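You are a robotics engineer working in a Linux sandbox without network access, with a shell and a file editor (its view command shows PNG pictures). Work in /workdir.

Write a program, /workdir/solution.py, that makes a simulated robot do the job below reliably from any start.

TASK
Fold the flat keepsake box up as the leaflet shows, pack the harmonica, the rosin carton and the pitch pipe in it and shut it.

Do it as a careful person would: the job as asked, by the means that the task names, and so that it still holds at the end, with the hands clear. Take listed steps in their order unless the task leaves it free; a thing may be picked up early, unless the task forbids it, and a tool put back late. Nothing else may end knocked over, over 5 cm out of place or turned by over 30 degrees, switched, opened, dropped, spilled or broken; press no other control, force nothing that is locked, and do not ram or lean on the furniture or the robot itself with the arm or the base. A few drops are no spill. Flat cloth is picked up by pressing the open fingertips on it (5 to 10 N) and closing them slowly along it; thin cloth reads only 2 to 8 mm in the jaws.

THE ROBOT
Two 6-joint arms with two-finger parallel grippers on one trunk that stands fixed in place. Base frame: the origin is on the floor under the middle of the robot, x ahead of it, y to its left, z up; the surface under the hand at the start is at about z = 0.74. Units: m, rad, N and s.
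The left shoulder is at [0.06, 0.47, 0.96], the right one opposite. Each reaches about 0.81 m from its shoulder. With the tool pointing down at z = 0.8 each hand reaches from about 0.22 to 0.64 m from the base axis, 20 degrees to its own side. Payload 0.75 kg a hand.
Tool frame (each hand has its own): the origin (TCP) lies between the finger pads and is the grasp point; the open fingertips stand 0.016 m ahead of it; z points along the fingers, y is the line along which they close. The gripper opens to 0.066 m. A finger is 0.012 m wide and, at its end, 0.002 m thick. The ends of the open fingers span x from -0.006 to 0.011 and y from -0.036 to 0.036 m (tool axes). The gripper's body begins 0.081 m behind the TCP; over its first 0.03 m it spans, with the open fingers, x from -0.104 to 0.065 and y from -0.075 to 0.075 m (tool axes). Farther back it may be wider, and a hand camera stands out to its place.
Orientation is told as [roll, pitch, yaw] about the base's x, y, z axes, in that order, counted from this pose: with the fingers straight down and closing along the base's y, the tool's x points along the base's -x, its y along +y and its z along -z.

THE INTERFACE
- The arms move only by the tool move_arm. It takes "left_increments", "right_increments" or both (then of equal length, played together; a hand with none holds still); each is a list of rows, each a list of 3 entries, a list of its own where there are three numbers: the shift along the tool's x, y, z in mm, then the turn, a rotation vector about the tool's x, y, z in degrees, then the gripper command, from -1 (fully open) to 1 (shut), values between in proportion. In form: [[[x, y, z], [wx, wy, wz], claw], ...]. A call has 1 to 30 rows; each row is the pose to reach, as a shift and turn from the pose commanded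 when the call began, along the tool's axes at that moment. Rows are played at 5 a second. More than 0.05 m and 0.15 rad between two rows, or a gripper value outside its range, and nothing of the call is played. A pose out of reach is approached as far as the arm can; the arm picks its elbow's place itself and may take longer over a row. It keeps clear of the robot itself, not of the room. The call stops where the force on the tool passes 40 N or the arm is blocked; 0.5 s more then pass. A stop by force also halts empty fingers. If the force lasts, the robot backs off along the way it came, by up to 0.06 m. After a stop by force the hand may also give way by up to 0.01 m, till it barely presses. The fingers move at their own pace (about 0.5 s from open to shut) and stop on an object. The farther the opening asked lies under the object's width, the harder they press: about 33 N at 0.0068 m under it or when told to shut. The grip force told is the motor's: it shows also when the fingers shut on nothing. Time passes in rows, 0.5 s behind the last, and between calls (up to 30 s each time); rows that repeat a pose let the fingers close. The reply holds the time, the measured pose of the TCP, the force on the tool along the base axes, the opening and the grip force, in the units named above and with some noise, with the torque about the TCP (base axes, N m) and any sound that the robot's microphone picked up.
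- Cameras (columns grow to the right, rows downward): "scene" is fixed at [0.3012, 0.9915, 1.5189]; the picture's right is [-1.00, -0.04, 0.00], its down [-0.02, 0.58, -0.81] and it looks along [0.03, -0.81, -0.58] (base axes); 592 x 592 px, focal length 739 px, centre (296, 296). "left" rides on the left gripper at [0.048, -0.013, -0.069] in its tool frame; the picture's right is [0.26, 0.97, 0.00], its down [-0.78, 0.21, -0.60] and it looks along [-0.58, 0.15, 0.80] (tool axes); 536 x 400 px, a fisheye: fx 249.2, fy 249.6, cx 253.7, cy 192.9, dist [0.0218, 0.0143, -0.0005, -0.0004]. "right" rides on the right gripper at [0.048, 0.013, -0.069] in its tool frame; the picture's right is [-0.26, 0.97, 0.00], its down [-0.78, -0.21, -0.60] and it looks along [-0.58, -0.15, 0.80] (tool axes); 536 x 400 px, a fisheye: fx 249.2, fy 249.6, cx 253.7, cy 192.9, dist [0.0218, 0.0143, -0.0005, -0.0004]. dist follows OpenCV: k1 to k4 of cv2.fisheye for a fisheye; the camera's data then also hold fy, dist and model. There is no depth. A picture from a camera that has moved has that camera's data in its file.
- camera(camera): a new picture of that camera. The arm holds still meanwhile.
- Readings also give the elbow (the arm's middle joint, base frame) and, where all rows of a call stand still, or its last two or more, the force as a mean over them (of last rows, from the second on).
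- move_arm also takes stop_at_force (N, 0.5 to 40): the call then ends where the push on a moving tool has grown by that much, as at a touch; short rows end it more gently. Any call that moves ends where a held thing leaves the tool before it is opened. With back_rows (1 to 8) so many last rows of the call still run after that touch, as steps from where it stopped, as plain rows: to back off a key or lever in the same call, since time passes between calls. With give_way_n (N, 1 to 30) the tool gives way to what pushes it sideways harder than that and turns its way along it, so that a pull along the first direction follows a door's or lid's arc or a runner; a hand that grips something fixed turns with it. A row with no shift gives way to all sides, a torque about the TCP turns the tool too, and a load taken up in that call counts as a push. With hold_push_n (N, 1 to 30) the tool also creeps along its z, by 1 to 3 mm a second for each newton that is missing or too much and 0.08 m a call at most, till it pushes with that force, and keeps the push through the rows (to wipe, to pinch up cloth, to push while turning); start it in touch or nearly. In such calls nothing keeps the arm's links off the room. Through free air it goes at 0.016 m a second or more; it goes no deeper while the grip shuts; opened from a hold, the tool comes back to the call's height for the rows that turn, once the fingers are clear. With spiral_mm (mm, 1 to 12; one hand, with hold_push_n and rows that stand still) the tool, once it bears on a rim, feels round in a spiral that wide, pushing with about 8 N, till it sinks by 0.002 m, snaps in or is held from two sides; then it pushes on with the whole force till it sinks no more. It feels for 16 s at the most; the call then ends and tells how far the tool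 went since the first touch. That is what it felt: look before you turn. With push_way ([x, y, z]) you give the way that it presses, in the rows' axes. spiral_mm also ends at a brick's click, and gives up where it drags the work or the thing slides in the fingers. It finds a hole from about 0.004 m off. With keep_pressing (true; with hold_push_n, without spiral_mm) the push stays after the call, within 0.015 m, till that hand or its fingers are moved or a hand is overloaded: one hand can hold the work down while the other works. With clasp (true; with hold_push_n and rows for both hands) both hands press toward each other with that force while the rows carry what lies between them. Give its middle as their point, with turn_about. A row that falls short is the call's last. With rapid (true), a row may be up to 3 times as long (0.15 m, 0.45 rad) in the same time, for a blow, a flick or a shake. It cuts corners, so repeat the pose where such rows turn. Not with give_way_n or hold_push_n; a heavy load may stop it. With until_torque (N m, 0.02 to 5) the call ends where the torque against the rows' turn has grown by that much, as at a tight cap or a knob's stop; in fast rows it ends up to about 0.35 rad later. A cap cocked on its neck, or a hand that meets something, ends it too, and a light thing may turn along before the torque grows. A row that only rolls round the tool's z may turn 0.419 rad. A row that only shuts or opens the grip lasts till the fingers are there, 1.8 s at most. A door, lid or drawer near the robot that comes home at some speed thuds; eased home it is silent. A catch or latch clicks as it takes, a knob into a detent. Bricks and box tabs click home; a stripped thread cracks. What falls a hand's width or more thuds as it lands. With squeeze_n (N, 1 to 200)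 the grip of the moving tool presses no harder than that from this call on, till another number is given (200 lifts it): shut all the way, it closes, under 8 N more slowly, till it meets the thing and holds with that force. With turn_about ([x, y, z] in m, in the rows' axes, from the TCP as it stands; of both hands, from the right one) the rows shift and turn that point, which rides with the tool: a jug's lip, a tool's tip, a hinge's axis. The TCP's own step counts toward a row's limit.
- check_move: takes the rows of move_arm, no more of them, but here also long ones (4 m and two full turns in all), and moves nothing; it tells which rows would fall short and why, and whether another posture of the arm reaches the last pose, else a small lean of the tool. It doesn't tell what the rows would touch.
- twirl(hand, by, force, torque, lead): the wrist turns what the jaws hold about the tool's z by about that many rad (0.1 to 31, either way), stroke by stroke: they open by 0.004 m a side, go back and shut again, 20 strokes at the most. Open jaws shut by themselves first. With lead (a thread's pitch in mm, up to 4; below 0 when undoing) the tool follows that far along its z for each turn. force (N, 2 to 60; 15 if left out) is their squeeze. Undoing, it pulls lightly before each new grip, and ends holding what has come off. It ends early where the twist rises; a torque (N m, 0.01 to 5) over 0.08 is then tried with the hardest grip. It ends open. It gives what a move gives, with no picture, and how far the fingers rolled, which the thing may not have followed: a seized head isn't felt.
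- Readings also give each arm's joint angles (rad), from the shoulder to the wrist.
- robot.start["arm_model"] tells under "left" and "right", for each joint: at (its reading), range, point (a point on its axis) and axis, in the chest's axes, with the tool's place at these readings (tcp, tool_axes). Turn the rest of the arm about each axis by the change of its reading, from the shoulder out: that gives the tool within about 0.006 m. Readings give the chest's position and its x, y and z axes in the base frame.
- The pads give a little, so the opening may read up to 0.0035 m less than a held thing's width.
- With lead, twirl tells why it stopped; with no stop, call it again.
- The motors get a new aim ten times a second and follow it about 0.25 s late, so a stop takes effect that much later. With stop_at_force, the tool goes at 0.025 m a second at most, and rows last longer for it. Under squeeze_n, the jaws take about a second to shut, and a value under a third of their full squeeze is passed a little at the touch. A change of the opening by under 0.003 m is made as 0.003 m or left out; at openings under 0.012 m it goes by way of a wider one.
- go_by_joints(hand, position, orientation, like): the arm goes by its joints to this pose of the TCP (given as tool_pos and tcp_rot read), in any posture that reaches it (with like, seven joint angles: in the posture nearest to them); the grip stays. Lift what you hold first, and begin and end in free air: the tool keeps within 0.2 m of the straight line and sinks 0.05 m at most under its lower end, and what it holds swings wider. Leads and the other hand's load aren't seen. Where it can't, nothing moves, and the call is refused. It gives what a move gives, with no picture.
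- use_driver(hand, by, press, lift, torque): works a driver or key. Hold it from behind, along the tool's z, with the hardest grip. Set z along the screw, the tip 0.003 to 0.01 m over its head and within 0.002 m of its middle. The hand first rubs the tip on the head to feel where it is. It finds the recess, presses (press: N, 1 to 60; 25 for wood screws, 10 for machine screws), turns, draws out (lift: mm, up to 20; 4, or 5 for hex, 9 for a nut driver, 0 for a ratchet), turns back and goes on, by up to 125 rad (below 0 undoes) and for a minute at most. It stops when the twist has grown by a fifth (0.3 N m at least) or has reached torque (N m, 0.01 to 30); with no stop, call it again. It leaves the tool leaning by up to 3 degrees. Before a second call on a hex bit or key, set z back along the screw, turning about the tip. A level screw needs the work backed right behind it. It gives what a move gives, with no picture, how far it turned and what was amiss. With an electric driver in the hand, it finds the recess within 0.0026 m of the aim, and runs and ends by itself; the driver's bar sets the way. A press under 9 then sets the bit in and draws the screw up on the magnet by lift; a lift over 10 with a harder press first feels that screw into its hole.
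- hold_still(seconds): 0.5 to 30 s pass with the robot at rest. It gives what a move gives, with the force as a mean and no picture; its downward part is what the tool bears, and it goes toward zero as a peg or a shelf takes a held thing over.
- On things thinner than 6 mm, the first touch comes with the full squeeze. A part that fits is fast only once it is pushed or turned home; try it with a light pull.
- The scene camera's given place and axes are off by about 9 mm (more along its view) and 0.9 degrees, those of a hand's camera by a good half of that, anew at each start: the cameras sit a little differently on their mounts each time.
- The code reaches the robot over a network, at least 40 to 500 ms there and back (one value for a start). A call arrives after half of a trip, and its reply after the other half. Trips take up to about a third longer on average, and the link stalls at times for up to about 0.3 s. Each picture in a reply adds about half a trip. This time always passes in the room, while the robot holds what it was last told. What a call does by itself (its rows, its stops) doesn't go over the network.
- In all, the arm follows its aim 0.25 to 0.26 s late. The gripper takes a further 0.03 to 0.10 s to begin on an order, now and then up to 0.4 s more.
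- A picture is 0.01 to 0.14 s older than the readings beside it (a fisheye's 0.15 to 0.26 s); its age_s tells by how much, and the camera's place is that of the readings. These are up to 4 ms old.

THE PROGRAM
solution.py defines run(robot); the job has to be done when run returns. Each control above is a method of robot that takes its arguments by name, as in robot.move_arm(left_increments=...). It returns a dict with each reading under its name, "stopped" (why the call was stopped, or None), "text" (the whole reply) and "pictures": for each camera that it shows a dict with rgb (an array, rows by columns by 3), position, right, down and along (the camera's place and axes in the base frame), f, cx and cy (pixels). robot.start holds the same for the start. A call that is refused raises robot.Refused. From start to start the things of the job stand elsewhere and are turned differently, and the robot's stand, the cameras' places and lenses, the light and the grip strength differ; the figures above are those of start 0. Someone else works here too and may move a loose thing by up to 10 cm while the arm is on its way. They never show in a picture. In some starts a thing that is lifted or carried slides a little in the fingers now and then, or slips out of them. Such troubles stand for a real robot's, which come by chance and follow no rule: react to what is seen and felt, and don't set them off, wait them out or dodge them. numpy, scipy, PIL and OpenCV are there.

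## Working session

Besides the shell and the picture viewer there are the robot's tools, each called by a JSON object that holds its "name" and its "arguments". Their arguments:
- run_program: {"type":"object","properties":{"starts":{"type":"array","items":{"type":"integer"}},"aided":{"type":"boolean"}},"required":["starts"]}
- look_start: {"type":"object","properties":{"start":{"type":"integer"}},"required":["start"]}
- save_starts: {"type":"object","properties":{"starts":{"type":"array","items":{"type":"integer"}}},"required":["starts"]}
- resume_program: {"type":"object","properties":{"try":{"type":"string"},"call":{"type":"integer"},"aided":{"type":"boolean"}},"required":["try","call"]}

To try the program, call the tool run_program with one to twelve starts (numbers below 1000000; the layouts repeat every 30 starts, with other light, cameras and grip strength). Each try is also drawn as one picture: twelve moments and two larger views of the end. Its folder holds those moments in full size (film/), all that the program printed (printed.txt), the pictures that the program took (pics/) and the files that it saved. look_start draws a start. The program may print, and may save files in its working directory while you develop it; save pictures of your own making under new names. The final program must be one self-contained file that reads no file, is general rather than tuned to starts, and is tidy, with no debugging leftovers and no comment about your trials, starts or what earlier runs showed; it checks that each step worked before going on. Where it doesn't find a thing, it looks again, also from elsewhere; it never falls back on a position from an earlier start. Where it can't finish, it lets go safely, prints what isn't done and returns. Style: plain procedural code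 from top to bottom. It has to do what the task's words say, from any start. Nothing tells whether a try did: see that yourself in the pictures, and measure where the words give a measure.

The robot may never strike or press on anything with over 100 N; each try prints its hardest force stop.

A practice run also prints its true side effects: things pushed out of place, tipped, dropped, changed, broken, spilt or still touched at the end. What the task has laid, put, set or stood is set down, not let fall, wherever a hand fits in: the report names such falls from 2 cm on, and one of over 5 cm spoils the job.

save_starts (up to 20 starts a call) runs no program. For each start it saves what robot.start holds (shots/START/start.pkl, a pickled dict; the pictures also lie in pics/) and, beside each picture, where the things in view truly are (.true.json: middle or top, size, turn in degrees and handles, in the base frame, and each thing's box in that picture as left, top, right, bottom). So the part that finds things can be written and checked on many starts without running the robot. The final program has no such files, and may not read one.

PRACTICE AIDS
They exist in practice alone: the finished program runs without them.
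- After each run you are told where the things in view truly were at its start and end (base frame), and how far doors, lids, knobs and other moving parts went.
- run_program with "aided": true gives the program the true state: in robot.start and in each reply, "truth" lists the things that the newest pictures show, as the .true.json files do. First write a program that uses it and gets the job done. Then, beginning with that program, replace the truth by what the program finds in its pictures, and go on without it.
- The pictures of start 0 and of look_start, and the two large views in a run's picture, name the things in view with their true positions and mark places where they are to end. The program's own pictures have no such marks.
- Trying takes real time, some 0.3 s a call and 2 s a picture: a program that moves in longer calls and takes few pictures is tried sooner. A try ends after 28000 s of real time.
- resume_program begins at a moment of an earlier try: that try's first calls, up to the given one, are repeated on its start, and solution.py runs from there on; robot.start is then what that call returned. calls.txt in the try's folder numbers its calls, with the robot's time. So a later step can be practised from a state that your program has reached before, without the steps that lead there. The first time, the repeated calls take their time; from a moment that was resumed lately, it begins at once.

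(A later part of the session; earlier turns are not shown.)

```bash
cd /workdir; cat src/4look.py src/5move.py src/7pack.py src/8shut.py src/9run.py
```

```text
# ---------------------------------------------------------------- looking at the box

def box_top():
    return placed(BOX['pose'], BOX['folds'], RIM_PLACE, RIM_PANEL)[:, 2].max() - TABLE


def over(hand, point, R, opening=None, tip=TIP):
    """Travel to a pose, high enough to pass over the box as it stands."""
    travel(hand, point, R, opening, tip, max(box_top() + 0.03, 0.06))


def look(hand, eyes, target, doubts=None, height=0.33, guesses=({},)):
    """Measure the box's pose and the folds in doubt from eyes (u, v); look from elsewhere if that fails.

    Of several guesses at the folds, the one that then covers the most card counts.
    """
    for du, dv, dz, turn in ((0, 0, 0, 12), (0.03, -0.03, 0.04, 24), (-0.03, 0.04, 0.06, 45), (0.02, 0.02, -0.04, 45)):
        views = []
        for u, v in eyes:
            point_camera(hand, at(u + du, v + dv, height + dz), at(*target, 0), box_axes()[1], clear=box_top() + 0.035)
            views.append(take_view(hand))
        fits = [read_box(views, dict(BOX['folds'], **guess), doubts or {}, turn) for guess in guesses]
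        fit = max(fits, key=lambda each: each['cover'])
        if len(fits) > 1: note('   guesses', [(round(each['cover']), round(each['share'], 2), [round(each['folds'][k]) for k in guesses[0]]) for each in fits])
        moved = norm(fit['pose'][:2] - BOX['pose'][:2])
        noted(fit, doubts)
        if fit['share'] > 0.6 and fit['error'][:2].max() < 0.003:
            BOX.update(pose=fit['pose'], folds=fit['folds'])
            if moved < 0.05:
                return
        elif fit['share'] > 0.4:
            BOX['pose'] = fit['pose']
    raise RuntimeError('the box was lost from sight')


def look_over(hand, doubts=None):
    look(hand, [(0, -0.03)], (0, -0.04), doubts)


def look_at_fold(hand, name, doubt, others=None):
    """Look at a panel from inside and outside its hinge, which between them show any angle."""
    _, hinge, out, outline = PANELS[name]
    out, middle = np.array(out), np.mean(outline, 0)
    middle = middle + out * (out @ (hinge - middle))
    eyes = sorted([middle - 0.17 * out, middle + 0.08 * out], key=lambda eye: norm(at(*eye, 0) - where(hand)))
    look(hand, eyes, 0.6 * middle - [0, 0.02], dict(others or {}, **{name: doubt}))
    return BOX['folds'][name]


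# ---------------------------------------------------------------- looking for the things to pack

THINGS = {      # length, width, grip in N, place (u, v) in the box
    'harmonica': (0.1, 0.027, 20, (0.036, 0)),
    'rosin carton': (0.052, 0.034, 8, (-0.025, -0.045)),
    'pitch pipe': (0.054, 0.054, 15, (-0.022, 0.025))}
THICK = 0.018
SEEN = {}       # per thing: its middle and the direction of its length


def thing_votes(view, name):
    """+1 where a pixel has that thing's colour, -1 where it has not, 0 where the fingers are."""
    free = ARM[view['hand']]['free']
    red, green, blue = np.moveaxis(np.log(view['rgb'] + 8), 2, 0)
    bare = table_map(view, card_votes(view), (0.25, -0.1), (0.55, 0.35), 0.005) < -0.9
    redder, yellower, lighter = [tint - np.median(table_map(view, tint, (0.25, -0.1), (0.55, 0.35), 0.005)[bare])
                                 for tint in (red - green, green - blue, green)]
    margin = {'harmonica': np.min([lighter - 0.25, 3 * (0.09 - yellower), -2 * (redder + 0.06)], 0),
              'rosin carton': yellower - redder - 0.38,
              'pitch pipe': redder - 0.28}[name]
    lettering = np.ones((9, 9) if name == 'pitch pipe' else (3, 3))
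    return cv2.morphologyEx(np.float32(np.clip(margin * 8, -1, 1)), cv2.MORPH_CLOSE, lettering) * free


def match_thing(views, name, low, high, cell):
    """How well, where and how turned a thing's shape best matches its colour in that part of the table."""
    length, breadth = THINGS[name][:2]
    height = THICK * (0.7 if name == 'rosin carton' else 1)
    votes = sum(table_map(view, thing_votes(view, name), low, high, cell, height) for view in views)
    votes /= np.maximum(sum(table_map(view, ARM[view['hand']]['free'], low, high, cell, height) for view in views), 1)
    half = int((length / 2 + 0.02) / cell)
    grid = np.dstack(np.mgrid[-half:half + 1, -half:half + 1]) * cell
    best = (-np.inf, None, None)
    for turn in range(0, 180, 3) if length > breadth else [0]:
        axes = rot(UP, turn)
        outside = (abs(grid @ axes[:2, :2]) - [length / 2, breadth / 2]).max(2)
        if length == breadth:
            outside = np.linalg.norm(grid, axis=2) - length / 2
        core = np.clip(0.2 - outside / 0.004, 0, 1)
        ring = np.clip((0.013 - outside) / 0.004, 0, 1) - core
        scores = cv2.filter2D(votes, -1, np.float32(core / core.sum() - ring / ring.sum()) / 2)
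        if scores.max() > best[0]:
            place = low + np.array(np.unravel_index(scores.argmax(), scores.shape)) * cell
            best = scores.max(), np.r_[place, TABLE], axes[:, 0]
    return best


def survey_things(names, height=0.37):
    """Look over the table on the left and note where each thing most likely lies."""
    views = []
    for eye, target, across in (((0.3, 0.2), (0.33, 0.19), EY), ((0.42, 0.22), (0.55, 0.19), EY),
                                ((0.4, 0.36), (0.45, 0.25), EX), ((0.4, 0.2), (0.45, 0.08), EX),
                                ((0.3, 0.1), (0.34, 0), EY)):
        point_camera('left', np.r_[eye, TABLE + height], np.r_[target, TABLE], across, (1,), box_top() + 0.035)
        views.append(take_view('left'))
    for name in names:
        score, *SEEN[name] = match_thing(views, name, np.array([0.18, -0.2]), np.array([0.76, 0.5]), 0.003)
        note('survey', name, score, SEEN[name][0])


def find_thing(name):
    """Look at a thing from right above where it was, and over the whole table if it is not there."""
    for height in (0, 0.37, 0.3, 0.42):
        if height:
            survey_things([name], height)
        for _ in range(2):
            middle = SEEN[name][0]
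            point_camera('left', middle + 0.27 * UP, middle, EY, clear=box_top() + 0.035)
            score, *place = match_thing([take_view('left')], name, middle[:2] - 0.15, middle[:2] + 0.15, 0.0015)
            note('hover', name, score, place[0], TR.get(name, {}).get('centre'))
            if score < 0.55:
                break
            SEEN[name] = place
            if norm(place[0] - middle) < 0.04:
                return
    raise RuntimeError(f'the {name} was not found')


# ---------------------------------------------------------------- moving and holding the box

SPOTS = {       # where the box has to lie for the arms to reach what a step needs
    'far side': (0.35, -0.17, 0), 'near side': (0.405, -0.24, 0), 'ears': (0.375, -0.26, 0),
    'inner wall': (0.375, -0.26, 0), 'front wall': (0.325, -0.158, 0), 'flap': (0.385, -0.1, 0),
    'near wing': (0.385, -0.1, 0), 'far wing': (0.385, -0.1, -20), 'lid': (0.31, -0.08, 0), 'shut': (0.363, -0.037, 17)}


def first_reachable(hand, ways, what):
    """The first of several ways, each a list of poses, that the hand can follow."""
    for way in ways:
        if reachable(hand, [pose[:2] for pose in way]):
            return way
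    raise RuntimeError(f'the {hand} hand cannot reach {what}')


def carried_along(spot, place, closing):
    """Poses of a hand that stays at one place on the box while the box goes to a spot."""
    change = spot - BOX['pose']
    count = int(max(norm(change[:2]) / 0.012, abs(change[2]) / 3, 2)) + 1
    poses = [BOX['pose'] + change * share for share in np.linspace(0, 1, count + 1)]
    return [(np.r_[pose[:2], TABLE] + rot(UP, pose[2]) @ place, down(rot(UP, pose[2]) @ closing)) for pose in poses]


def pin(hand, point, R, newtons):
    """Hold the box down with the shut fingertips."""
    arm = ARM[hand]
    over(hand, point + 0.04 * UP, R, 0)
    arrive(hand, point + 0.012 * UP)
    go(hand, point + 0.001 * UP, step=0.004)
    press(hand, 12)
    arm['press'], rows = 16, [arm['aim'] + (0, ZERO, TIP)] * 2
    for _ in range(5):
        if bear(hand, rows, newtons):
            break


def withdraw(*hands):
    for hand in hands:
        lift(hand, 0.02)
        park(hand, box_top() + 0.035)


def drag_ways(hand, spot, rows):
    """Ways for one hand's fingertips to stay on the flat box while it goes to a spot, the most upright first."""
    across = unit(np.cross(UP, ARM[hand]['shoulder'] - at(0, rows[0], 0)))
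    return [[(point, rot(across, lean) @ down(sign * across)) for point, _ in carried_along(spot, [u, v, CARD], EY)]
            for lean in (0, 20, 35) for v in rows for u in (0, 0.06, -0.06) for sign in (-1, 1)]


def drag(spot):
    """Slide the flat box under the fingertips; it takes both hands to turn it."""
    ways = {}
    if abs(spot[2] - BOX['pose'][2]) > 2:
        ways = {'left': way for way in drag_ways('left', spot, (0.18,))[::-1] if reachable('left', way)}
    if not ways:
        spot = np.r_[spot[:2], BOX['pose'][2]]
    rows = (-0.2, -0.12) if ways else (-0.06, -0.12, -0.2)
    ways['right'] = first_reachable('right', drag_ways('right', spot, rows), 'the flat box')
    withdraw('right')
    for hand, way in ways.items():
        pin(hand, *way[0], 16)
    note('drag', list(ways), [(force(h), ARM[h]['press']) for h in ways])
    play({hand: [row(point, R, 0, 5.5 * unit(way[-1][0] - way[0][0] + 1e-6) - ARM[hand]['press'] * UP) for point, R in way]
          for hand, way in ways.items()})
    note('   dragged', [(force(h), (where(h) - ways[h][-1][0]) * 1000) for h in ways])
    withdraw(*ways)
    BOX['pose'] = spot


def shift(spot):
    """Slide the box by its raised far side."""
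    hand = 'right'
    u = 0.093 + 0.03 * cos(BOX['folds']['far side'])
    way = first_reachable(hand, [carried_along(spot, [side * u, v, 0.032], -EX) for side in SIDES
                                 for v in (-0.01, -0.03, -0.05) if BOX['folds'][SIDES[side] + ' side'] > 70], 'the box')
    point, R = way[0]
    over(hand, point + 0.045 * UP, R, 0.045)
    arrive(hand, point, step=0.012)
    stay(hand, 0, 5, squeeze_n=12)
    arrive(hand, *way[-1], step=0.012)
    stay(hand, 0.03, 3)
    lift(hand, 0.05)
    BOX['pose'] = spot


def bring_box(step, slack=0.012):
    """Move the box to the spot for a step, unless it lies within that slack of it."""
    spot = np.array(SPOTS[step])
    for _ in range(6):
        off = BOX['pose'] - spot
        if norm(off[:2]) < slack and abs(off[2]) < slack * 300:
            return
        if BOX['folds']['far side'] > 70:
            shift(spot)
        else:
            drag(spot)
        look_over('right')
        slack += 0.001
    raise RuntimeError('the box could not be moved into place')


# ---------------------------------------------------------------- picking and placing

def grasps(name, middle, along, goal, closing):
    """Pairs of tool axes to take a thing and to set it down with, the best first."""
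    length, breadth = THINGS[name][:2]
    toward = unit((ARM['left']['shoulder'] - middle) * [1, 1, 0])
    others = [SEEN[other][0] + SEEN[other][1] * share * (THINGS[other][0] - THINGS[other][1])
              for other in SEEN if other != name for share in (-0.5, 0, 0.5)]
    options = []
    for turn in range(0, 360, 180 if length > breadth else 30):
        across = rot(UP, turn) @ np.cross(UP, along)
        room = min([norm(middle + side * across * 0.04 - other) for side in SIDES for other in others] + [0.05])
        for lean in (16, 24, 8, 30):
            for sign in (-1, 1):
                cost = abs(lean - 17) - 20 * np.cross(UP, across) @ toward - 1500 * room + sign
                options.append((cost, rot(across, -lean) @ down(sign * across), rot(closing, -lean) @ down(sign * closing)))
    for _, start, end in sorted(options, key=lambda option: option[0]):
        if all(reachable('left', [(point + z * UP, R) for z in (0, 0.04)]) for point, R in ((middle, start), (goal, end))):
            return start, end
    return None


def draw_nearer(name):
    """Slide a thing that lies too far off toward the shoulder, with the fingertips on its top."""
    hand, (middle, along) = 'left', SEEN[name]
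    toward = unit((ARM[hand]['shoulder'] - middle) * [1, 1, 0])
    sideways, top = np.cross(UP, toward), middle + THICK * UP - 0.003 * toward
    way = first_reachable(hand, [[(top + toward * distance + z * UP, rot(sideways, lean) @ down(sign * sideways))
                                  for distance, z in ((0, 0.015), (0, 0), (0.13, 0))]
                                 for lean in range(24, 49, 6) for sign in (-1, 1)], f'the {name}')
    over(hand, *way[0], 0)
    stay(hand, free=True)
    go(hand, top, step=0.004)
    press(hand, 9)
    play({hand: path(hand, [way[-1] + (0,)], 0.008, push=3 * toward - 9 * UP)})
    note('drawn', force(hand), (where(hand) - way[-1][0]) * 1000)
    lift(hand, 0.05)
    SEEN[name] = [middle + 0.11 * toward, along]


def holds(name):
    return abs(width('left') - THINGS[name][1] + 0.001) < 0.005


def carry(name, goal, closing):
    """Take a thing and set it down at the goal, the fingers closing that way; False if that failed."""
    hand, arm = 'left', ARM['left']
    _, breadth, grip, _ = THINGS[name]
    find_thing(name)
    axes = grasps(name, *SEEN[name], goal, closing)
    if not axes:
        draw_nearer(name)
        return False
    middle = SEEN[name][0]
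    over(hand, middle + 0.06 * UP, axes[0], OPEN)
    score, closer, _ = match_thing([take_view(hand)], name, middle[:2] - 0.09, middle[:2] + 0.09, 0.001)
    note('closer', name, score, (closer - middle) * 1000)
    if score < 0.35 or norm(closer - middle) > 0.02:
        return False
    if score > 0.6:
        middle = closer
    arrive(hand, middle + 0.028 * UP, opening=min(breadth + 0.02, OPEN))
    go(hand, middle + 0.005 * UP, step=0.008)
    stay(hand, 0, 6, squeeze_n=grip)
    note('grip', name, 'w %.1f' % (width(hand) * 1000))
    arm['carrying'] = holds(name)
    if arm['carrying']:
        travel(hand, goal + 0.075 * UP, axes[1], clear=0.08)
        arm['carrying'] = holds(name) and stay(hand, free=True) and go(hand, goal + 0.017 * UP, step=0.012, free=True)
    done = arm['carrying'] and holds(name)
    arm['carrying'] = False
    if done:
        go(hand, goal + 0.005 * UP, step=0.004)
        SEEN[name] = [np.r_[goal[:2], TABLE], np.cross(UP, closing)]
    note('carried', name, done, 'w %.1f' % (width(hand) * 1000))
    stay(hand, min(breadth + 0.01, OPEN), 3)
    lift(hand, 0.08)
    return done


def in_the_way(name):
    middle, along = SEEN[name]
    length, breadth = THINGS[name][:2]
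    ends = [middle + along * side * (length - breadth) / 2 for side in SIDES]
    return any(end[0] - breadth / 2 < 0.5 and end[1] - breadth / 2 < 0.095 for end in ends)


def make_room():
    """Put aside the things that lie where the box has to go."""
    survey_things(THINGS)
    for name in THINGS:
        for _ in range(5):
            if not in_the_way(name):
                break
            places = [np.array([x, y, TABLE]) for x in np.arange(0.3, 0.5, 0.02) for y in np.arange(0.19, 0.31, 0.02)]
            goal = max(places, key=lambda place: min([norm(place - SEEN[other][0]) for other in THINGS if other != name] + [0.13]))
            carry(name, goal, EX)
        else:
            raise RuntimeError(f'the {name} could not be put aside')
    park('left')
    look_over('right')


def is_packed(name):
    u, v = box_axes() @ (SEEN[name][0] - at(0, 0, 0))
    return max(abs(u), abs(v)) < 0.08


def pack():
    for name, (_, _, _, place) in THINGS.items():
        for _ in range(7):
            if is_packed(name):
                break
            carry(name, at(*place, CARD), box_axes()[0])
        else:
            raise RuntimeError(f'the {name} could not be packed')
        point_camera('left', at(0, 0, 0.27), at(0, 0, 0), EY, clear=box_top() + 0.035)
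        view = take_view('left')
        note('inside', [(k, *match_thing([view], k, BOX['pose'][:2] - 0.15, BOX['pose'][:2] + 0.15, 0.0015)[:2], TR.get(k, {}).get('centre')) for k in THINGS if is_packed(k)])


# ---------------------------------------------------------------- the lid

LID_LOW = ((0, 0, 58), (20, 2, 58), (42, 15, 58))        # likely angles of back wall, lid and wings
LID_HIGH = ((50, 30, 60), (91, 61, 88), (90, 89, 88))


def on_lid(u, swing, along, off):
    """A point along the lid from its hinge and off its outer face, the lid swung up that far from flat."""
    v, z = 0.051 * heading(180 - min(swing, 90)) + along * heading(180 - swing) + off * heading(270 - swing)
    return at(u, v - 0.0965, z + CARD / 2)


def lid_swing():
    return BOX['folds']['back wall'] + BOX['folds']['lid']


def look_at_lid(hand, states):
    """Measure how the lid stands, from guesses at the angles of back wall, lid and wings."""
    guesses = [{'back wall': wall, 'lid': lid, 'far wing': wings, 'near wing': wings} for wall, lid, wings in states]
    doubts = {'back wall': 10, 'lid': 10, 'flap': 5, 'far wing': 4, 'near wing': 4}
    look(hand, [(-0.12, -0.05), (0.12, 0.02)], (0, -0.07), doubts, 0.36, guesses)


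def start_lid():
    """Lift the lid by a wing, so that it rests high enough for a hand to get under it."""
    hand = 'right'
    for turn in range(4):
        if lid_swing() > 15:
            return
        bring_box('lid')
        withdraw('right')
        U = box_axes()[0]
        pin('left', at(-0.03, -0.02, CARD), rot(U, -25) @ down(U), 22)
        u = 0.087 + 0.028 * cos(BOX['folds']['far wing'])
        way = [(on_lid(u, swing, 0.065, -0.02), rot(U, -0.4 * swing) @ down(-U), None)
               for swing in np.r_[np.linspace(max(lid_swing(), 0), 94 + 4 * turn, 19), np.linspace(94, 55, 7)]]
        over(hand, way[0][0] + 0.05 * UP, way[0][1], 0.035)
        arrive(hand, way[0][0], step=0.012)
        stay(hand, 0, 4, squeeze_n=20)
        note('wing w %.1f' % (width(hand) * 1000))
        play({hand: path(hand, way)})
        stay(hand, 0.03, 3)
        go(hand, way[-1][0] + rot(U, -45) @ UP * 0.05)
        BOX['folds'].update({'back wall': 18, 'lid': 2})
        withdraw('right', 'left')
        look_at_lid(hand, LID_LOW)
    raise RuntimeError('the lid does not stay off the table')


def pushing(swing, along=0.14, off=0.004, u=0, twist=0, opening=0):
    """A pose of the right hand with one fingertip on the lid's outer face."""
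    U, V = box_axes()
    R = rot(UP * sin(swing) - V * cos(swing), -twist) @ rot(U, np.clip(160 - swing, 15, min(70, 36 + swing))) @ down(U)
    return on_lid(u, swing, along, off) - R[:, 1] * opening / 2, R, opening


def push_lid_up():
    """With the left hand on the front wall, push back wall and lid up until the lid leans over the box."""
    hand, swing, U = 'right', lid_swing(), box_axes()[0]
    withdraw('right')
    pin('left', at(0, 0.093, 0.056), rot(U, -45) @ down(U), 14)
    travel(hand, *pushing(swing, 0.22, 0.04), clear=box_top() + 0.05)
    arrive(hand, *pushing(swing, off=0.03))
    for swings in np.array_split(np.linspace(swing, 121, 33), 3):
        play({hand: path(hand, [pushing(each) for each in swings])}, True)
        note('   push', swings[-1], lidst())


def stand_lid():
    start_lid()
    bring_box('shut', 0.007)
    push_lid_up()
    play({'right': path('right', [pushing(swing) for swing in range(120, 24, -4)] + [pushing(28, 0.22, 0.02)])})
    BOX['folds'].update({'back wall': 37, 'lid': 8})
    park('right', box_top() + 0.05)
    lift('left', 0.04)
    look_at_lid('left', LID_LOW)


def together(left, right, squeeze=ZERO):
    """Move both hands through their poses in step, pushing toward each other with that force."""
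    rows = dict(left=path('left', left, push=-squeeze), right=path('right', right, push=squeeze))
    count = max(map(len, rows.values()))
    play({hand: [own[((k + 1) * len(own) - 1) // count] for k in range(count)] for hand, own in rows.items()}, True)
    note('   both', lidst(), *[(true_pose(k)[0] - ARM[k]['aim'][0]) * 1000 for k in HANDS])


def enter_wings():
    """Press both wings in and bring the lid down between the hands till they are inside the box."""
    U, V = box_axes()
    slant = U * cos(54) + V * sin(54)

    def far(swing, u):
        return on_lid(u, swing, 0.135, -0.024), rot(np.cross(UP, slant), 54) @ down(np.cross(slant, UP)), 0

    def near(swing, u, off=0.004):
        return pushing(swing, off=off, u=0.061 - u, twist=22, opening=OPEN)

    push_lid_up()
    play({'right': path('right', [pushing(121, u=-0.056, opening=OPEN), near(121, 0.117)])}, True)
    lift('left', 0.02)
    point, R, _ = far(121, 0.12)
    go('left', point + 0.07 * V + 0.005 * U, R)
    go('left', point, free=True)
    together([far(121, 0.105)], [near(121, 0.105)])
    for u in (0.09, 0.08):
        together([far(121, u)], [near(121, u)], 5 * U)
    for swing in range(128, 153, 8):
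        together([far(swing - 4, 0.08), far(swing, 0.08)], [near(swing - 4, 0.08), near(swing, 0.08)], 5 * U)
    together([far(152, 0.105)], [near(152, 0.105)])
    together([far(152, 0.125)], [near(152, 0.105, 0.04)])
    go('left', where('left') + 0.08 * V + 0.03 * UP)
    BOX['folds'].update({'back wall': 91, 'lid': 61, 'far wing': 88, 'near wing': 88})
    park('right', 0.24)


def tuck_flap():
    """Lower the lid, push the flap in behind the front wall, and press the lid home."""
    U, swing = box_axes()[0], min(lid_swing(), 160)
    R = rot(U, -56) @ down(U)
    over('left', at(0, 0.17, 0.09), rot(U, -30) @ down(U), 0)
    arrive('left', at(0, 0.135, 0.08), R)
    over('right', *pushing(swing, off=0.03))
    stay('right', free=True)
    together([(at(0, 0.118, 0.073), R, 0)], [pushing(each) for each in np.linspace(swing + 2, 163.5, 4)])
    go('left', at(0, 0.079, 0.073), step=0.008)
    note('   tucked', lidst())
    play({'right': path('right', [pushing(each) for each in (165, 167, 169, 171)])})
    go('left', at(0, 0.13, 0.08))
    note('   away', lidst())
    play({'right': path('right', [pushing(each) for each in (173, 175, 177, 179, 180)])})
    press('right', 10)
    note('   home', lidst(), where('right'), force('right'))
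    BOX['folds'].update({'lid': 85})
    withdraw('right', 'left')


def shut():
    for _ in range(5):
        if lid_swing() < 140:
            bring_box('shut', 0.012)
            enter_wings()
            look_at_lid('left', LID_HIGH)
        else:
            tuck_flap()
            look('right', [(-0.16, 0), (0.16, 0)], (0, 0), {'lid': 8, 'flap': 8}, 0.22,
                 [{'back wall': wall, 'lid': lid, 'far wing': wings, 'near wing': wings} for wall, lid, wings in LID_HIGH])
            if lid_swing() > 175:
                return
    raise RuntimeError('the lid does not stay shut')


# ---------------------------------------------------------------- the job

STEPS = (       # what has to be done, how, and how to see where things stand if that went wrong
    ('finding the flat box', calibrate, lambda: None),
    ('making room for the box', make_room, lambda: look_over('right')),
    ('raising the far side', lambda: crease('far side'), lambda: look_at_fold('right', 'far side', 35)),
    ('raising the near side', lambda: crease('near side'), lambda: look_at_fold('right', 'near side', 35)),
    ('folding the ears in', fold_ears, look_at_ears),
    ('locking the front wall', close_front, look_at_front),
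    ('creasing the flap', lambda: crease('flap'), lambda: look_at_fold('right', 'flap', 35)),
    ('creasing the near wing', lambda: crease('near wing'), lambda: look_at_fold('right', 'near wing', 35)),
    ('creasing the far wing', lambda: crease('far wing'), lambda: look_at_fold('right', 'far wing', 35)),
    ('raising the back wall and lid', stand_lid, lambda: look_at_lid('right', LID_LOW)),
    ('packing the three things', pack, lambda: look_at_lid('left', LID_LOW)),
    ('shutting the lid', shut, lambda: look_at_lid('left', LID_LOW[1:] + LID_HIGH)))


def let_go():
    """Put down what is carried, open both hands and take them out of the way."""
    for hand in HANDS:
        try:
            relax(hand)
            if ARM[hand]['carrying']:
                ARM[hand]['carrying'] = False
                go(hand, np.r_[where(hand)[:2], TABLE + 0.008], step=0.008)
            stay(hand, min(width(hand) + 0.012, OPEN), 3)
            lift(hand, 0.06)
            park(hand, 0.24)
        except (RuntimeError, NOW['robot'].Refused) as error:
            print(f'The {hand} hand could not be parked: {error}.')


def attempt(what, step, look_again):
    """Do one step; if it goes wrong, let go, look again and go on from what is seen."""
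    for turn in range(3):
        try:
            if turn:
                look_again()
            step()
            return True
        except (RuntimeError, NOW['robot'].Refused) as error:
            print(f'Trouble in {what}: {error}.')
            say(traceback.format_exc())
            let_go()
    return False


def run(robot):
    set_up(robot)
    for number, step in enumerate(STEPS):
        if not attempt(*step):
            print('Not done:', ', '.join(what for what, _, _ in STEPS[number:]) + '.')
            return
    for hand in HANDS:
        park(hand)
    print('The box is folded, packed and shut.')
```

```bash
cd /workdir; cat src/2see.py; grep -h "stroke" runs/066_*/notes.txt | cut -c1-200 | head -60
```

```text
# ---------------------------------------------------------------- the box as hinged panels

SIDES = {1: 'far', -1: 'near'}
ENDS = {1: 'front', -1: 'back'}


def mirrored(half):
    return half + [(-u, v) for u, v in half[::-1]]


def list_panels():
    """Each panel's parent, a point on its hinge, the way out from the hinge, and its flat outline."""
    panels = {
        'floor': (None, (0, 0), (0, 1), mirrored([(0.0915, -0.0965), (0.0915, 0.0967)])),
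        'front wall': ('floor', (0, 0.0967), (0, 1), mirrored([(0.093, 0.0967), (0.093, 0.1477)])),
        'wall top': ('front wall', (0, 0.1477), (0, 1), mirrored([(0.0895, 0.1477), (0.0895, 0.1544)])),
        'inner wall': ('wall top', (0, 0.1544), (0, 1), mirrored(
            [(0.0895, 0.1544), (0.0864, 0.2036), (0.0676, 0.2036), (0.0676, 0.2076), (0.034, 0.2076), (0.034, 0.2036)])),
        'back wall': ('floor', (0, -0.0965), (0, -1), mirrored([(0.093, -0.0965), (0.093, -0.1475)])),
        'lid': ('back wall', (0, -0.1475), (0, -1), mirrored([(0.087, -0.1475), (0.087, -0.33)])),
        'flap': ('lid', (0, -0.33), (0, -1), mirrored([(0.08, -0.33), (0.0695, -0.372)]))}
    wall = np.array([(0.0915, -0.0932), (0.143, -0.0932), (0.143, 0.0932), (0.0915, 0.0932)])
    ear = np.array([(0.0945, 0.0932), (0.141, 0.0932), (0.141, 0.135), (0.132, 0.1525), (0.0945, 0.1525)])
    wing = np.array([(0.087, -0.154), (0.108, -0.165), (0.12, -0.18), (0.1295, -0.2), (0.1295, -0.307),
                     (0.087, -0.3225)])
    for su, side in SIDES.items():
        panels[side + ' side'] = ('floor', (su * 0.0915, 0), (su, 0), wall * [su, 1])
        panels[side + ' wing'] = ('lid', (su * 0.087, 0), (su, 0), wing * [su, 1])
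        for sv, end in ENDS.items():
            panels[f'{side} {end} ear'] = (side + ' side', (0, sv * 0.0932), (0, sv), ear * [su, sv])
    return panels


def list_rim():
    """Points round all panels: panel number, flat place, direction of the edge, distance from a corner."""
    rim = []
    for number, (_, _, _, outline) in enumerate(PANELS.values()):
        corners = np.c_[outline, np.full(len(outline), CARD / 2)]
        for a, b in zip(corners, np.roll(corners, -1, 0)):
            length = norm(b - a)
            for share in np.linspace(0, 1, int(length / 0.005) + 2)[:-1]:
                rim.append((number, a + (b - a) * share, unit(b - a), length * min(share, 1 - share)))
    return [np.array(column) for column in zip(*rim)]


PANELS = list_panels()
RIM_PANEL, RIM_PLACE, RIM_ALONG, RIM_FROM_CORNER = list_rim()


def placed(pose, folds, flat, panel):
    """Where points of the flat layout, each on its numbered panel, are on the folded box."""
    frames = {None: (rot(UP, pose[2]), np.r_[pose[:2], TABLE])}
    for name, (parent, hinge, out, _) in PANELS.items():
        R, shift = frames[parent]
        hinge, turn = np.array([*hinge, CARD / 2]), matrix(np.radians(folds[name]) * np.array([out[1], -out[0], 0]))
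        frames[name] = R @ turn, shift + R @ (hinge - turn @ hinge)
    turns, shifts = (np.array([frames[name][k] for name in PANELS])[panel] for k in (0, 1))
    return np.einsum('nij,nj->ni', turns, flat) + shifts


def box_axes():
    return rot(UP, BOX['pose'][2]).T[:2]


def at(u, v, z):
    return np.r_[BOX['pose'][:2], TABLE] + rot(UP, BOX['pose'][2]) @ [u, v, z]


# ---------------------------------------------------------------- pictures

SHADE = 0.205       # nearer than this x the trunk shades or hides the table


def project(view, points):
    x, y, z = np.moveaxis((points - view['eye']) @ view['axes'], -1, 0)
    r = np.hypot(x, y) + 1e-12
    angle = np.arctan2(r, z)
    k, square = view['dist'], angle ** 2
    angle = angle * (1 + square * (k[0] + square * (k[1] + square * (k[2] + square * k[3]))))
    return np.stack([view['cx'] + view['f'] * angle * x / r, view['cy'] + view['fy'] * angle * y / r], -1)


def sample(image, pixels):
    return map_coordinates(image, [pixels[..., 1], pixels[..., 0]], order=1)


def nudged(view, change):
    return dict(view, eye=view['eye'] + change[:3], axes=matrix(change[3:6]) @ view['axes'])


def make_view(hand, picture):
    """A hand's picture with its camera's place and a map of how yellow, as card is, each pixel looks."""
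    p, R = true_pose(hand)
    eye, axes = ARM[hand]['mount']
    rgb = picture['rgb'].astype(np.float32)
    soft = cv2.GaussianBlur(rgb, (0, 0), 1.2) + 8
    return dict(picture, hand=hand, q=ARM[hand]['q'], opening=width(hand), eye=p + R @ eye, axes=R @ axes,
                rgb=cv2.GaussianBlur(rgb, (0, 0), 0.7), yellow=np.log(soft[..., 1] / soft[..., 2]))


def take_view(hand):
    stay(hand)
    return make_view(hand, NOW['robot'].camera(camera=hand)['pictures'][hand])


def mask_fingers(view, margin):
    """Note which pixels of that hand's camera are free of its open fingers."""
    eye, axes = ARM[view['hand']]['mount']
    blade = [(0, 0, 16), (10, 0, 16), (10, 2, 16), (0, 2, 16), (-25, 6, -54), (20, 5, -34), (20, 24, -34),
             (-25, 33, -54), (20, 33, -54), (20, 6, -54)]
    root = [(x, y, z) for x, z in ((20, -28), (28, -33), (31, -42), (28, -52), (22, -80), (-25, -80), (-27, -50))
            for y in (5, 33)]
    rows, columns = np.indices(view['yellow'].shape)
    hidden = (np.hypot(columns - view['cx'], rows - view['cy']) > 272).astype(np.uint8)
    hidden[[0, -1]] = hidden[:, [0, -1]] = 1
    share = np.linspace(0, 1, 7)[:, None, None, None]
    for side in (-1, 1):
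        for corners in (blade, root):
            corners = (np.array(corners) / 1000 + EY * OPEN / 2) * [1, side, 1]
            points = (corners[:, None] * share + corners[None] * (1 - share)).reshape(-1, 3)
            pixels = project(dict(view, eye=eye, axes=axes), points)
            cv2.fillConvexPoly(hidden, cv2.convexHull(pixels.astype(np.int32)), 1)
    ARM[view['hand']]['free'] = 1 - cv2.dilate(hidden, np.ones((2 * margin + 1,) * 2, np.uint8)).astype(np.float32)


def card_votes(view):
    """+1 where a pixel shows card, -1 where it does not, 0 where it cannot tell."""
    arm = ARM[view['hand']]
    table, card = arm['yellows']
    return np.float32(np.clip(((view['yellow'] - table) / (card - table) - 0.45) * 5, -1, 1) * arm['free'])


def table_map(view, image, low, high, cell, height=CARD):
    """An image laid onto the table, rows along x and columns along y."""
    x, y = np.meshgrid(np.arange(low[0], high[0], cell), np.arange(low[1], high[1], cell), indexing='ij')
    pixels = project(view, np.dstack([x, y, np.full(x.shape, TABLE + height)])).astype(np.float32)
    return cv2.remap(image, pixels, None, cv2.INTER_LINEAR)


def paint(shape, faces):
    image = np.zeros(shape, np.uint8)
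    for face in faces:
        for number in range(len(PANELS)):
            cv2.fillPoly(image, [np.round(face[RIM_PANEL == number] * 8).astype(np.int32)], 1, shift=3)
    return image


def silhouette(view, pose, folds):
    faces = [project(view, placed(pose, folds, RIM_PLACE + z * UP, RIM_PANEL)) for z in (-CARD / 2, CARD / 2)]
    image = paint(view['yellow'].shape, faces + [(faces[0] + faces[1]) / 2])
    return cv2.morphologyEx(image, cv2.MORPH_CLOSE, np.ones((3, 3), np.uint8)).astype(np.float32), faces


def search_pose(views, pose, folds, radius, turns):
    """The pose within that radius and those turns whose shadows on the table cover the most card."""
    cell = 0.003
    size = int(2 * radius / cell)
    shifts = np.dstack(np.indices((size, size))) * cell - radius
    scores = -600 * np.linalg.norm(shifts, axis=2) - abs(turns)[:, None, None]
    for view in views:
        rays = placed(pose, folds, RIM_PLACE, RIM_PANEL) - view['eye']
        drop = np.maximum(-rays[:, 2:], 0.04)
        shadow = (view['eye'] + rays * (view['eye'][2] - TABLE - CARD) / drop)[:, :2] - pose[:2]
        shadows = [np.clip(shadow @ rot(UP, turn)[:2, :2].T, -0.5, 0.5) for turn in turns]
        low, high = np.min(shadows, (0, 1)), np.max(shadows, (0, 1))
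        votes = table_map(view, card_votes(view), pose[:2] + low - radius, pose[:2] + high + radius, cell)
        votes[:max(0, int((SHADE - pose[0] - low[0] + radius) / cell))] = 0
        for score, outline in zip(scores, shadows):
            template = paint(((high - low) / cell).astype(int), [((outline - low) / cell)[:, ::-1]])
            score += cv2.matchTemplate(votes, template.astype(np.float32), cv2.TM_CCORR)[:size, :size]
    turn, i, j = np.unravel_index(scores.argmax(), scores.shape)
    return pose + np.r_[shifts[i, j], turns[turn]]


def search_fold(views, pose, folds, name, expected, doubt):
    """The angle of one panel at which the box covers the most card."""
    angles = np.arange(max(expected - 3 * doubt, -45 if name.endswith('ear') else 0), min(expected + 3 * doubt, 120), 3)
    scores = -8 * ((angles - expected) / doubt) ** 2
    for view in views:
        votes = card_votes(view)
        scores += [(votes * silhouette(view, pose, dict(folds, **{name: angle}))[0]).sum() for angle in angles]
    return angles[scores.argmax()]


def find_edges(view, pose, folds, window):
    """The box's outline points, with the nearest step from card to no card and whether there is one."""
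    image, (below, above) = silhouette(view, pose, folds)
    along = project(view, placed(pose, folds, RIM_PLACE + 0.001 * RIM_ALONG, RIM_PANEL)) - (below + above) / 2
    out = unit(along[:, ::-1] * [1, -1] + 1e-9)
    out *= np.where(sample(image, above + 5 * out) > sample(image, above - 5 * out), -1, 1)[:, None]
    top_first = ((above - below) * out).sum(1) > 0
    edge = np.where(top_first[:, None], above, below)
    free = ARM[view['hand']]['free']
    keep = (RIM_FROM_CORNER > 0.003) & (sample(image, edge - 1.5 * out) > 0.5)
    keep &= placed(pose, folds, RIM_PLACE, RIM_PANEL)[:, 0] > SHADE
    for distance in (1.7, 5):
        keep &= sample(image, edge + distance * out) < 0.3
    for distance in (-3, 3):
        keep &= sample(free, edge + distance * out) > 0.99
    edge, out = edge[keep], out[keep]
    offsets = np.arange(-window - 4, window + 4.1, 0.5)
    lines = edge[:, None] + offsets[:, None] * out[:, None]
    votes = np.cumsum(sample(card_votes(view), lines), 1)
    step = (2 * votes[:, 8:-8] - votes[:, :-16] - votes[:, 16:]) / 16
    index = (step - 0.3 * abs(offsets[8:-8]) / window).argmax(1)
    found = step[np.arange(len(step)), index] > 0.52
    rough = edge + offsets[8 + index, None] * out
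    offsets = np.arange(-4, 4.1, 0.25)
    lines = rough[:, None] + offsets[:, None] * out[:, None]
    colours = np.dstack([sample(view['rgb'][..., k], lines) for k in range(3)])
    contrast = colours[:, :6].mean(1) - colours[:, -6:].mean(1)
    profile = (colours * contrast[:, None]).sum(2)
    slope = profile[:, :-4] - profile[:, 4:]
    slope = np.maximum(slope - 0.5 * slope.max(1, keepdims=True), 0) + 1e-9
    seen = rough + (slope @ offsets[2:-2] / slope.sum(1))[:, None] * out
    flat = RIM_PLACE[keep] + top_first[keep, None] * UP * CARD / 2
    return dict(flat=flat, panel=RIM_PANEL[keep], seen=seen, out=out, found=found)


def misses(view, pose, folds, edges):
    """By how many pixels each outline point lies off the step found for it."""
    pixels = project(view, placed(pose, folds, edges['flat'], edges['panel']))
    return ((pixels - edges['seen']) * edges['out']).sum(1) * edges['found']


def fit_box(views, pose, folds, doubts, slack=(0.001, 0.004), windows=(10, 6, 3, 3)):
    """Fit the pose and the folds that are in doubt (name: degrees) to the outline in these views."""
    spread = np.r_[0.02, 0.02, 10, list(doubts.values()), np.tile(np.repeat(slack, 3), len(views))]

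    def states(x):
        changed = dict(folds, **{name: folds[name] + change for name, change in zip(doubts, x[3:])})
        return [(nudged(view, own), pose + x[:3], changed) for view, own in zip(views, x[3 + len(doubts):].reshape(-1, 6))]

    def residuals(x):
        return np.concatenate([misses(*state, own) for state, own in zip(states(x), edges)])

    x = np.zeros(len(spread))
    for window in windows:
        edges = [find_edges(*state, window) for state in states(x)]
        x, error = adjust(residuals, x, spread, max(window / 4, 1))
    for state, own in zip(states(x), edges):
        own['found'] &= abs(misses(*state, own)) < 2
    found = np.concatenate([own['found'] for own in edges])
    cover = sum((card_votes(state[0]) * silhouette(*state)[0]).sum() for state in states(x))
    return dict(zip(('view', 'pose', 'folds'), states(x)[0]), edges=edges[0], share=found.sum() / (len(found) + 10),
                cover=cover, error=error[:3], doubts=dict(zip(doubts, error[3:])), all=list(zip(states(x), edges)))


def read_box(views, guess, doubts, turn):
    """Find the box near where it was, turned by up to that much, and measure the folds in doubt round a guess."""
    pose, folds = BOX['pose'], dict(guess)
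    bent = [name for name in PANELS if abs(folds[name]) > 2 and not (name.endswith('ear') and folds[name] > 66)]
    doubts = dict(dict.fromkeys(bent, 2), **doubts)
    for radius, turns in ((0.13, np.arange(-turn, turn + 1, 3)), (0.02, np.arange(-3, 3.1, 1.5))):
        pose = search_pose(views, pose, folds, radius, turns)
        for name, doubt in doubts.items():
            if doubt >= 8:
                folds[name] = search_fold(views, pose, folds, name, guess[name], doubt)
    return fit_box(views, pose, folds, {name: min(doubt, 10) for name, doubt in doubts.items()})


# ---------------------------------------------------------------- calibration on the flat blank

FLAT = dict.fromkeys(PANELS, 0.0)


def find_blank(view, guess, radius, turns):
    """Fit the flat blank to a view whose camera is only roughly known."""
    pose = search_pose([view], guess, FLAT, radius, turns)
    return fit_box([view], pose, FLAT, {}, (0.01, 0.06), (24, 16, 10, 6, 3, 3))


def guess_yellows(view, low, high):
    """A first idea of how yellow table and card are, from a part of the table that shows both."""
    seen = table_map(view, ARM[view['hand']]['free'], low, high, 0.004) > 0.99
    ARM[view['hand']]['yellows'] = np.percentile(table_map(view, view['yellow'], low, high, 0.004)[seen], [12, 85])


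def learn_yellows(fit):
    view = fit['view']
    image = silhouette(view, fit['pose'], FLAT)[0]
    free = ARM[view['hand']]['free'] > 0
    around = cv2.dilate(image, np.ones((31, 31))) > cv2.dilate(image, np.ones((7, 7)))
    ARM[view['hand']]['yellows'] = [np.median(view['yellow'][free & part]) for part in (around, image > 0)]


def point_camera(hand, eye, target, across, signs=(1, -1), clear=0.12):
    """Bring the camera as near to that place as the arm allows, the picture's long side along across."""
    arm = ARM[hand]
    home = np.array([0.35, 0.25 if hand == 'left' else -0.3, eye[2]])
    for share in np.linspace(0, 1, 15):
        place, options = eye + (home - eye) * share, []
        for sign in signs:
            R = down(sign * across)
            gaze, wanted = R @ unit(np.array([-0.2, 0, 1])), unit(target - place)
            R = matrix(np.cross(gaze, wanted) / np.sinc(np.arccos(min(gaze @ wanted, 1)) / np.pi)) @ R
            point = place + R @ (TIP - arm['mount'][0])
            q = posture(hand, point - R @ TIP, R)
            if reachable(hand, [(point, R)]) and q[2] > 0.55:
                options.append((abs(q - arm['q']).max(), point, R))
        if options:
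            return travel(hand, *min(options, key=lambda option: option[0])[1:], OPEN, clear=clear)
    raise RuntimeError(f'the {hand} camera cannot be pointed at {np.round(target, 2)}')
[354 528s 776s] stroke far side rest 0 behind 9 lean 15 w 50 reached 0/152 SLIP  true 0.000
[377 567s 838s] stroke far side rest 0 behind 9 lean 21 w 50 reached 0/152 SLIP  true 4.900
[403 612s 909s] stroke far side rest 4 behind 8 lean 39 w 52 reached 0/152 SLIP  true 49.000
[430 659s 991s] stroke far side rest 22 behind 11 lean 50 w 44 reached 0/152   true 70.800
[488 749s 1138s] stroke far side rest 37 behind 17 lean 50 w 11 reached 0/152   true 136.700
[517 796s 1207s] stroke far side rest 72 behind 41 lean 50 w 22 reached 154/152   true 147.800
[554 857s 1301s] stroke near side rest 0 behind 9 lean 22 w 49 reached 0/152 SLIP  true 5.200
[583 905s 1372s] stroke near side rest 4 behind 8 lean 50 w 48 reached 0/152   true 57.700
[605 943s 1424s] stroke near side rest 28 behind 13 lean 12 w 42 reached 0/152  OVER true 40.900
[634 991s 1507s] stroke near side rest 28 behind 13 lean 50 w 40 reached 0/152   true 79.000
[666 1041s 1582s] stroke near side rest 40 behind 19 lean 50 w 11 reached 0/152   true 135.500
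[696 1088s 1651s] stroke near side rest 72 behind 41 lean 50 w 23 reached 152/152   true 145.000
[807 1331s 2070s] stroke inner wall rest 0 behind 7 lean 40 w 51 reached 0/150 SLIP  true 32.700
[838 1384s 2144s] stroke inner wall rest 10 behind 8 lean 47 w 48 reached 0/150   true 59.900
[384 689s 1004s] stroke far side rest 0 behind 9 lean 22 w 49 reached 0/152 SLIP  true 4.000
[410 741s 1085s] stroke far side rest 4 behind 8 lean 40 w 48 reached 0/152 SLIP  true 43.800
[436 793s 1169s] stroke far side rest 20 behind 11 lean 50 w 44 reached 0/152   true 69.800
[491 893s 1327s] stroke far side rest 37 behind 17 lean 50 w 12 reached 0/152   true 136.700
[521 950s 1408s] stroke far side rest 73 behind 42 lean 50 w 21 reached 156/152   true 150.300
[554 1017s 1506s] stroke near side rest 0 behind 9 lean 15 w 50 reached 0/152 SLIP  true 0.100
[583 1072s 1590s] stroke near side rest 0 behind 9 lean 50 w 48 reached 0/152   true 52.600
[613 1130s 1676s] stroke near side rest 24 behind 12 lean 50 w 44 reached 0/152   true 81.900
[644 1187s 1749s] stroke near side rest 42 behind 20 lean 50 w 12 reached 0/152   true 134.100
[673 1240s 1820s] stroke near side rest 71 behind 41 lean 50 w 21 reached 152/152   true 146.500
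[783 1510s 2275s] stroke inner wall rest 0 behind 7 lean 27 w 48 reached 0/150 SLIP  true -0.500
[809 1562s 2346s] stroke inner wall rest 0 behind 7 lean 27 w 45 reached 0/150 SLIP  true -0.600
[833 1610s 2416s] stroke inner wall rest 0 behind 7 lean 27 w 48 reached 0/150 SLIP  true -0.500
[860 1663s 2501s] stroke inner wall rest 0 behind 7 lean 32 w 46 reached 0/150 SLIP  true 2.700
[890 1723s 2577s] stroke inner wall rest 1 behind 7 lean 47 w 49 reached 0/150   true 50.600
[372 597s 905s] stroke far side rest 0 behind 9 lean 22 w 48 reached 0/152 SLIP  true 4.000
[398 646s 971s] stroke far side rest 4 behind 8 lean 40 w 48 reached 0/152 SLIP  true 45.000
[425 696s 1046s] stroke far side rest 21 behind 11 lean 50 w 44 reached 0/152   true 70.900
[481 792s 1219s] stroke far side rest 38 behind 18 lean 50 w 12 reached 0/152   true 137.000
[509 842s 1300s] stroke far side rest 73 behind 42 lean 50 w 22 reached 155/152   true 146.500
[543 907s 1388s] stroke near side rest 0 behind 9 lean 22 w 51 reached 0/152 SLIP  true 4.600
[570 957s 1463s] stroke near side rest 3 behind 8 lean 50 w 47 reached 0/152  OVER true 54.000
[593 1000s 1528s] stroke near side rest 26 behind 12 lean 18 w 42 reached 0/152  OVER true 45.800
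[621 1052s 1605s] stroke near side rest 19 behind 10 lean 50 w 46 reached 0/152   true 77.900
[653 1106s 1677s] stroke near side rest 39 behind 18 lean 50 w 11 reached 0/152   true 136.500
[684 1159s 1756s] stroke near side rest 72 behind 41 lean 50 w 24 reached 146/152  OVER true 141.300
[714 1211s 1818s] stroke near side rest 77 behind 45 lean 50 w 22 reached 157/159  OVER true 151.300
[825 1482s 2299s] stroke inner wall rest 0 behind 7 lean 39 w 50 reached 0/150 SLIP  true 31.600
[854 1536s 2381s] stroke inner wall rest 10 behind 8 lean 39 w 48 reached 0/150 SLIP  true 47.000
[274 396s 571s] stroke far side rest 0 behind 9 lean 22 w 48 reached 0/152 SLIP  true 4.000
[303 445s 656s] stroke far side rest 4 behind 8 lean 50 w 48 reached 0/152   true 53.600
[331 492s 747s] stroke far side rest 26 behind 12 lean 50 w 40 reached 0/152   true 79.500
[386 580s 901s] stroke far side rest 43 behind 20 lean 50 w 14 reached 0/152   true 136.100
[416 627s 974s] stroke far side rest 72 behind 41 lean 50 w 21 reached 154/152   true 148.100
[474 727s 1109s] stroke near side rest 0 behind 9 lean 34 w 44 reached 0/152 SLIP  true 11.600
[504 777s 1187s] stroke near side rest 11 behind 9 lean 50 w 48 reached 0/152   true 66.900
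[537 828s 1272s] stroke near side rest 35 behind 16 lean 50 w 10 reached 0/152   true 135.200
[569 879s 1357s] stroke near side rest 70 behind 40 lean 50 w 18 reached 159/152   true 151.100
[682 1130s 1793s] stroke inner wall rest 0 behind 7 lean 47 w 52 reached 0/150   true 44.300
[315 456s 633s] stroke far side rest 0 behind 9 lean 15 w 46 reached 0/152 SLIP  true 0.000
[338 494s 686s] stroke far side rest 0 behind 9 lean 21 w 52 reached 0/152 SLIP  true 3.700
[365 537s 756s] stroke far side rest 3 behind 8 lean 39 w 48 reached 0/152 SLIP  true 44.500
[392 583s 832s] stroke far side rest 19 behind 10 lean 50 w 45 reached 0/152   true 68.100
[423 629s 903s] stroke far side rest 34 behind 16 lean 50 w 9 reached 0/152   true 138.200
[452 674s 978s] stroke far side rest 71 behind 40 lean 50 w 20 reached 155/152   true 146.400
[493 741s 1069s] stroke near side rest 0 behind 9 lean 50 w 51 reached 0/152   true 59.700
```

```bash
cd /workdir; grep -l -i "flap" runs/*/printed.txt runs/*/notes.txt 2>/dev/null | tr '\n' ' '; echo; grep -h -E "stroke (flap|near wing|far wing)" runs/0[0-6]*/printed.txt runs/0[0-6]*/notes.txt 2>/dev/null | cut -c1-200 | head -40; ls dev
```

```text
runs/030_start19/printed.txt runs/050_start19/printed.txt runs/052_start19/printed.txt runs/054_start19/printed.txt runs/055_start19/printed.txt runs/056_start19/printed.txt runs/057_start19/printed.txt runs/058_start19/printed.txt runs/061_start19/printed.txt runs/062_start19/printed.txt runs/063_start19/printed.txt runs/072_start29/printed.txt runs/073_start29/printed.txt runs/073_start29/notes.txt 
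avg.npy
calib.py
calres.pkl
chain.py
dry.py
dry2.py
e1.py
e10.py
e11.py
e12.py
e13.py
e14.py
e15.py
e16.py
e17.py
e18.py
e19.py
e2.py
e20.py
e21.py
e3.py
e4.py
e5.py
e6.py
e7.py
e8.py
e9.py
ed.py
fake.py
finger.py
kin.py
layouts.py
lib0.py
lib1.py
lib2.py
mk.sh
mont.py
off.py
outline.py
plot.py
prim.py
rect.py
show.sh
src_bak1
src_bak2
src_bak3
tail.py
x1.py
x2.py
x3.py
x4.py
x5.py
x6.py
```

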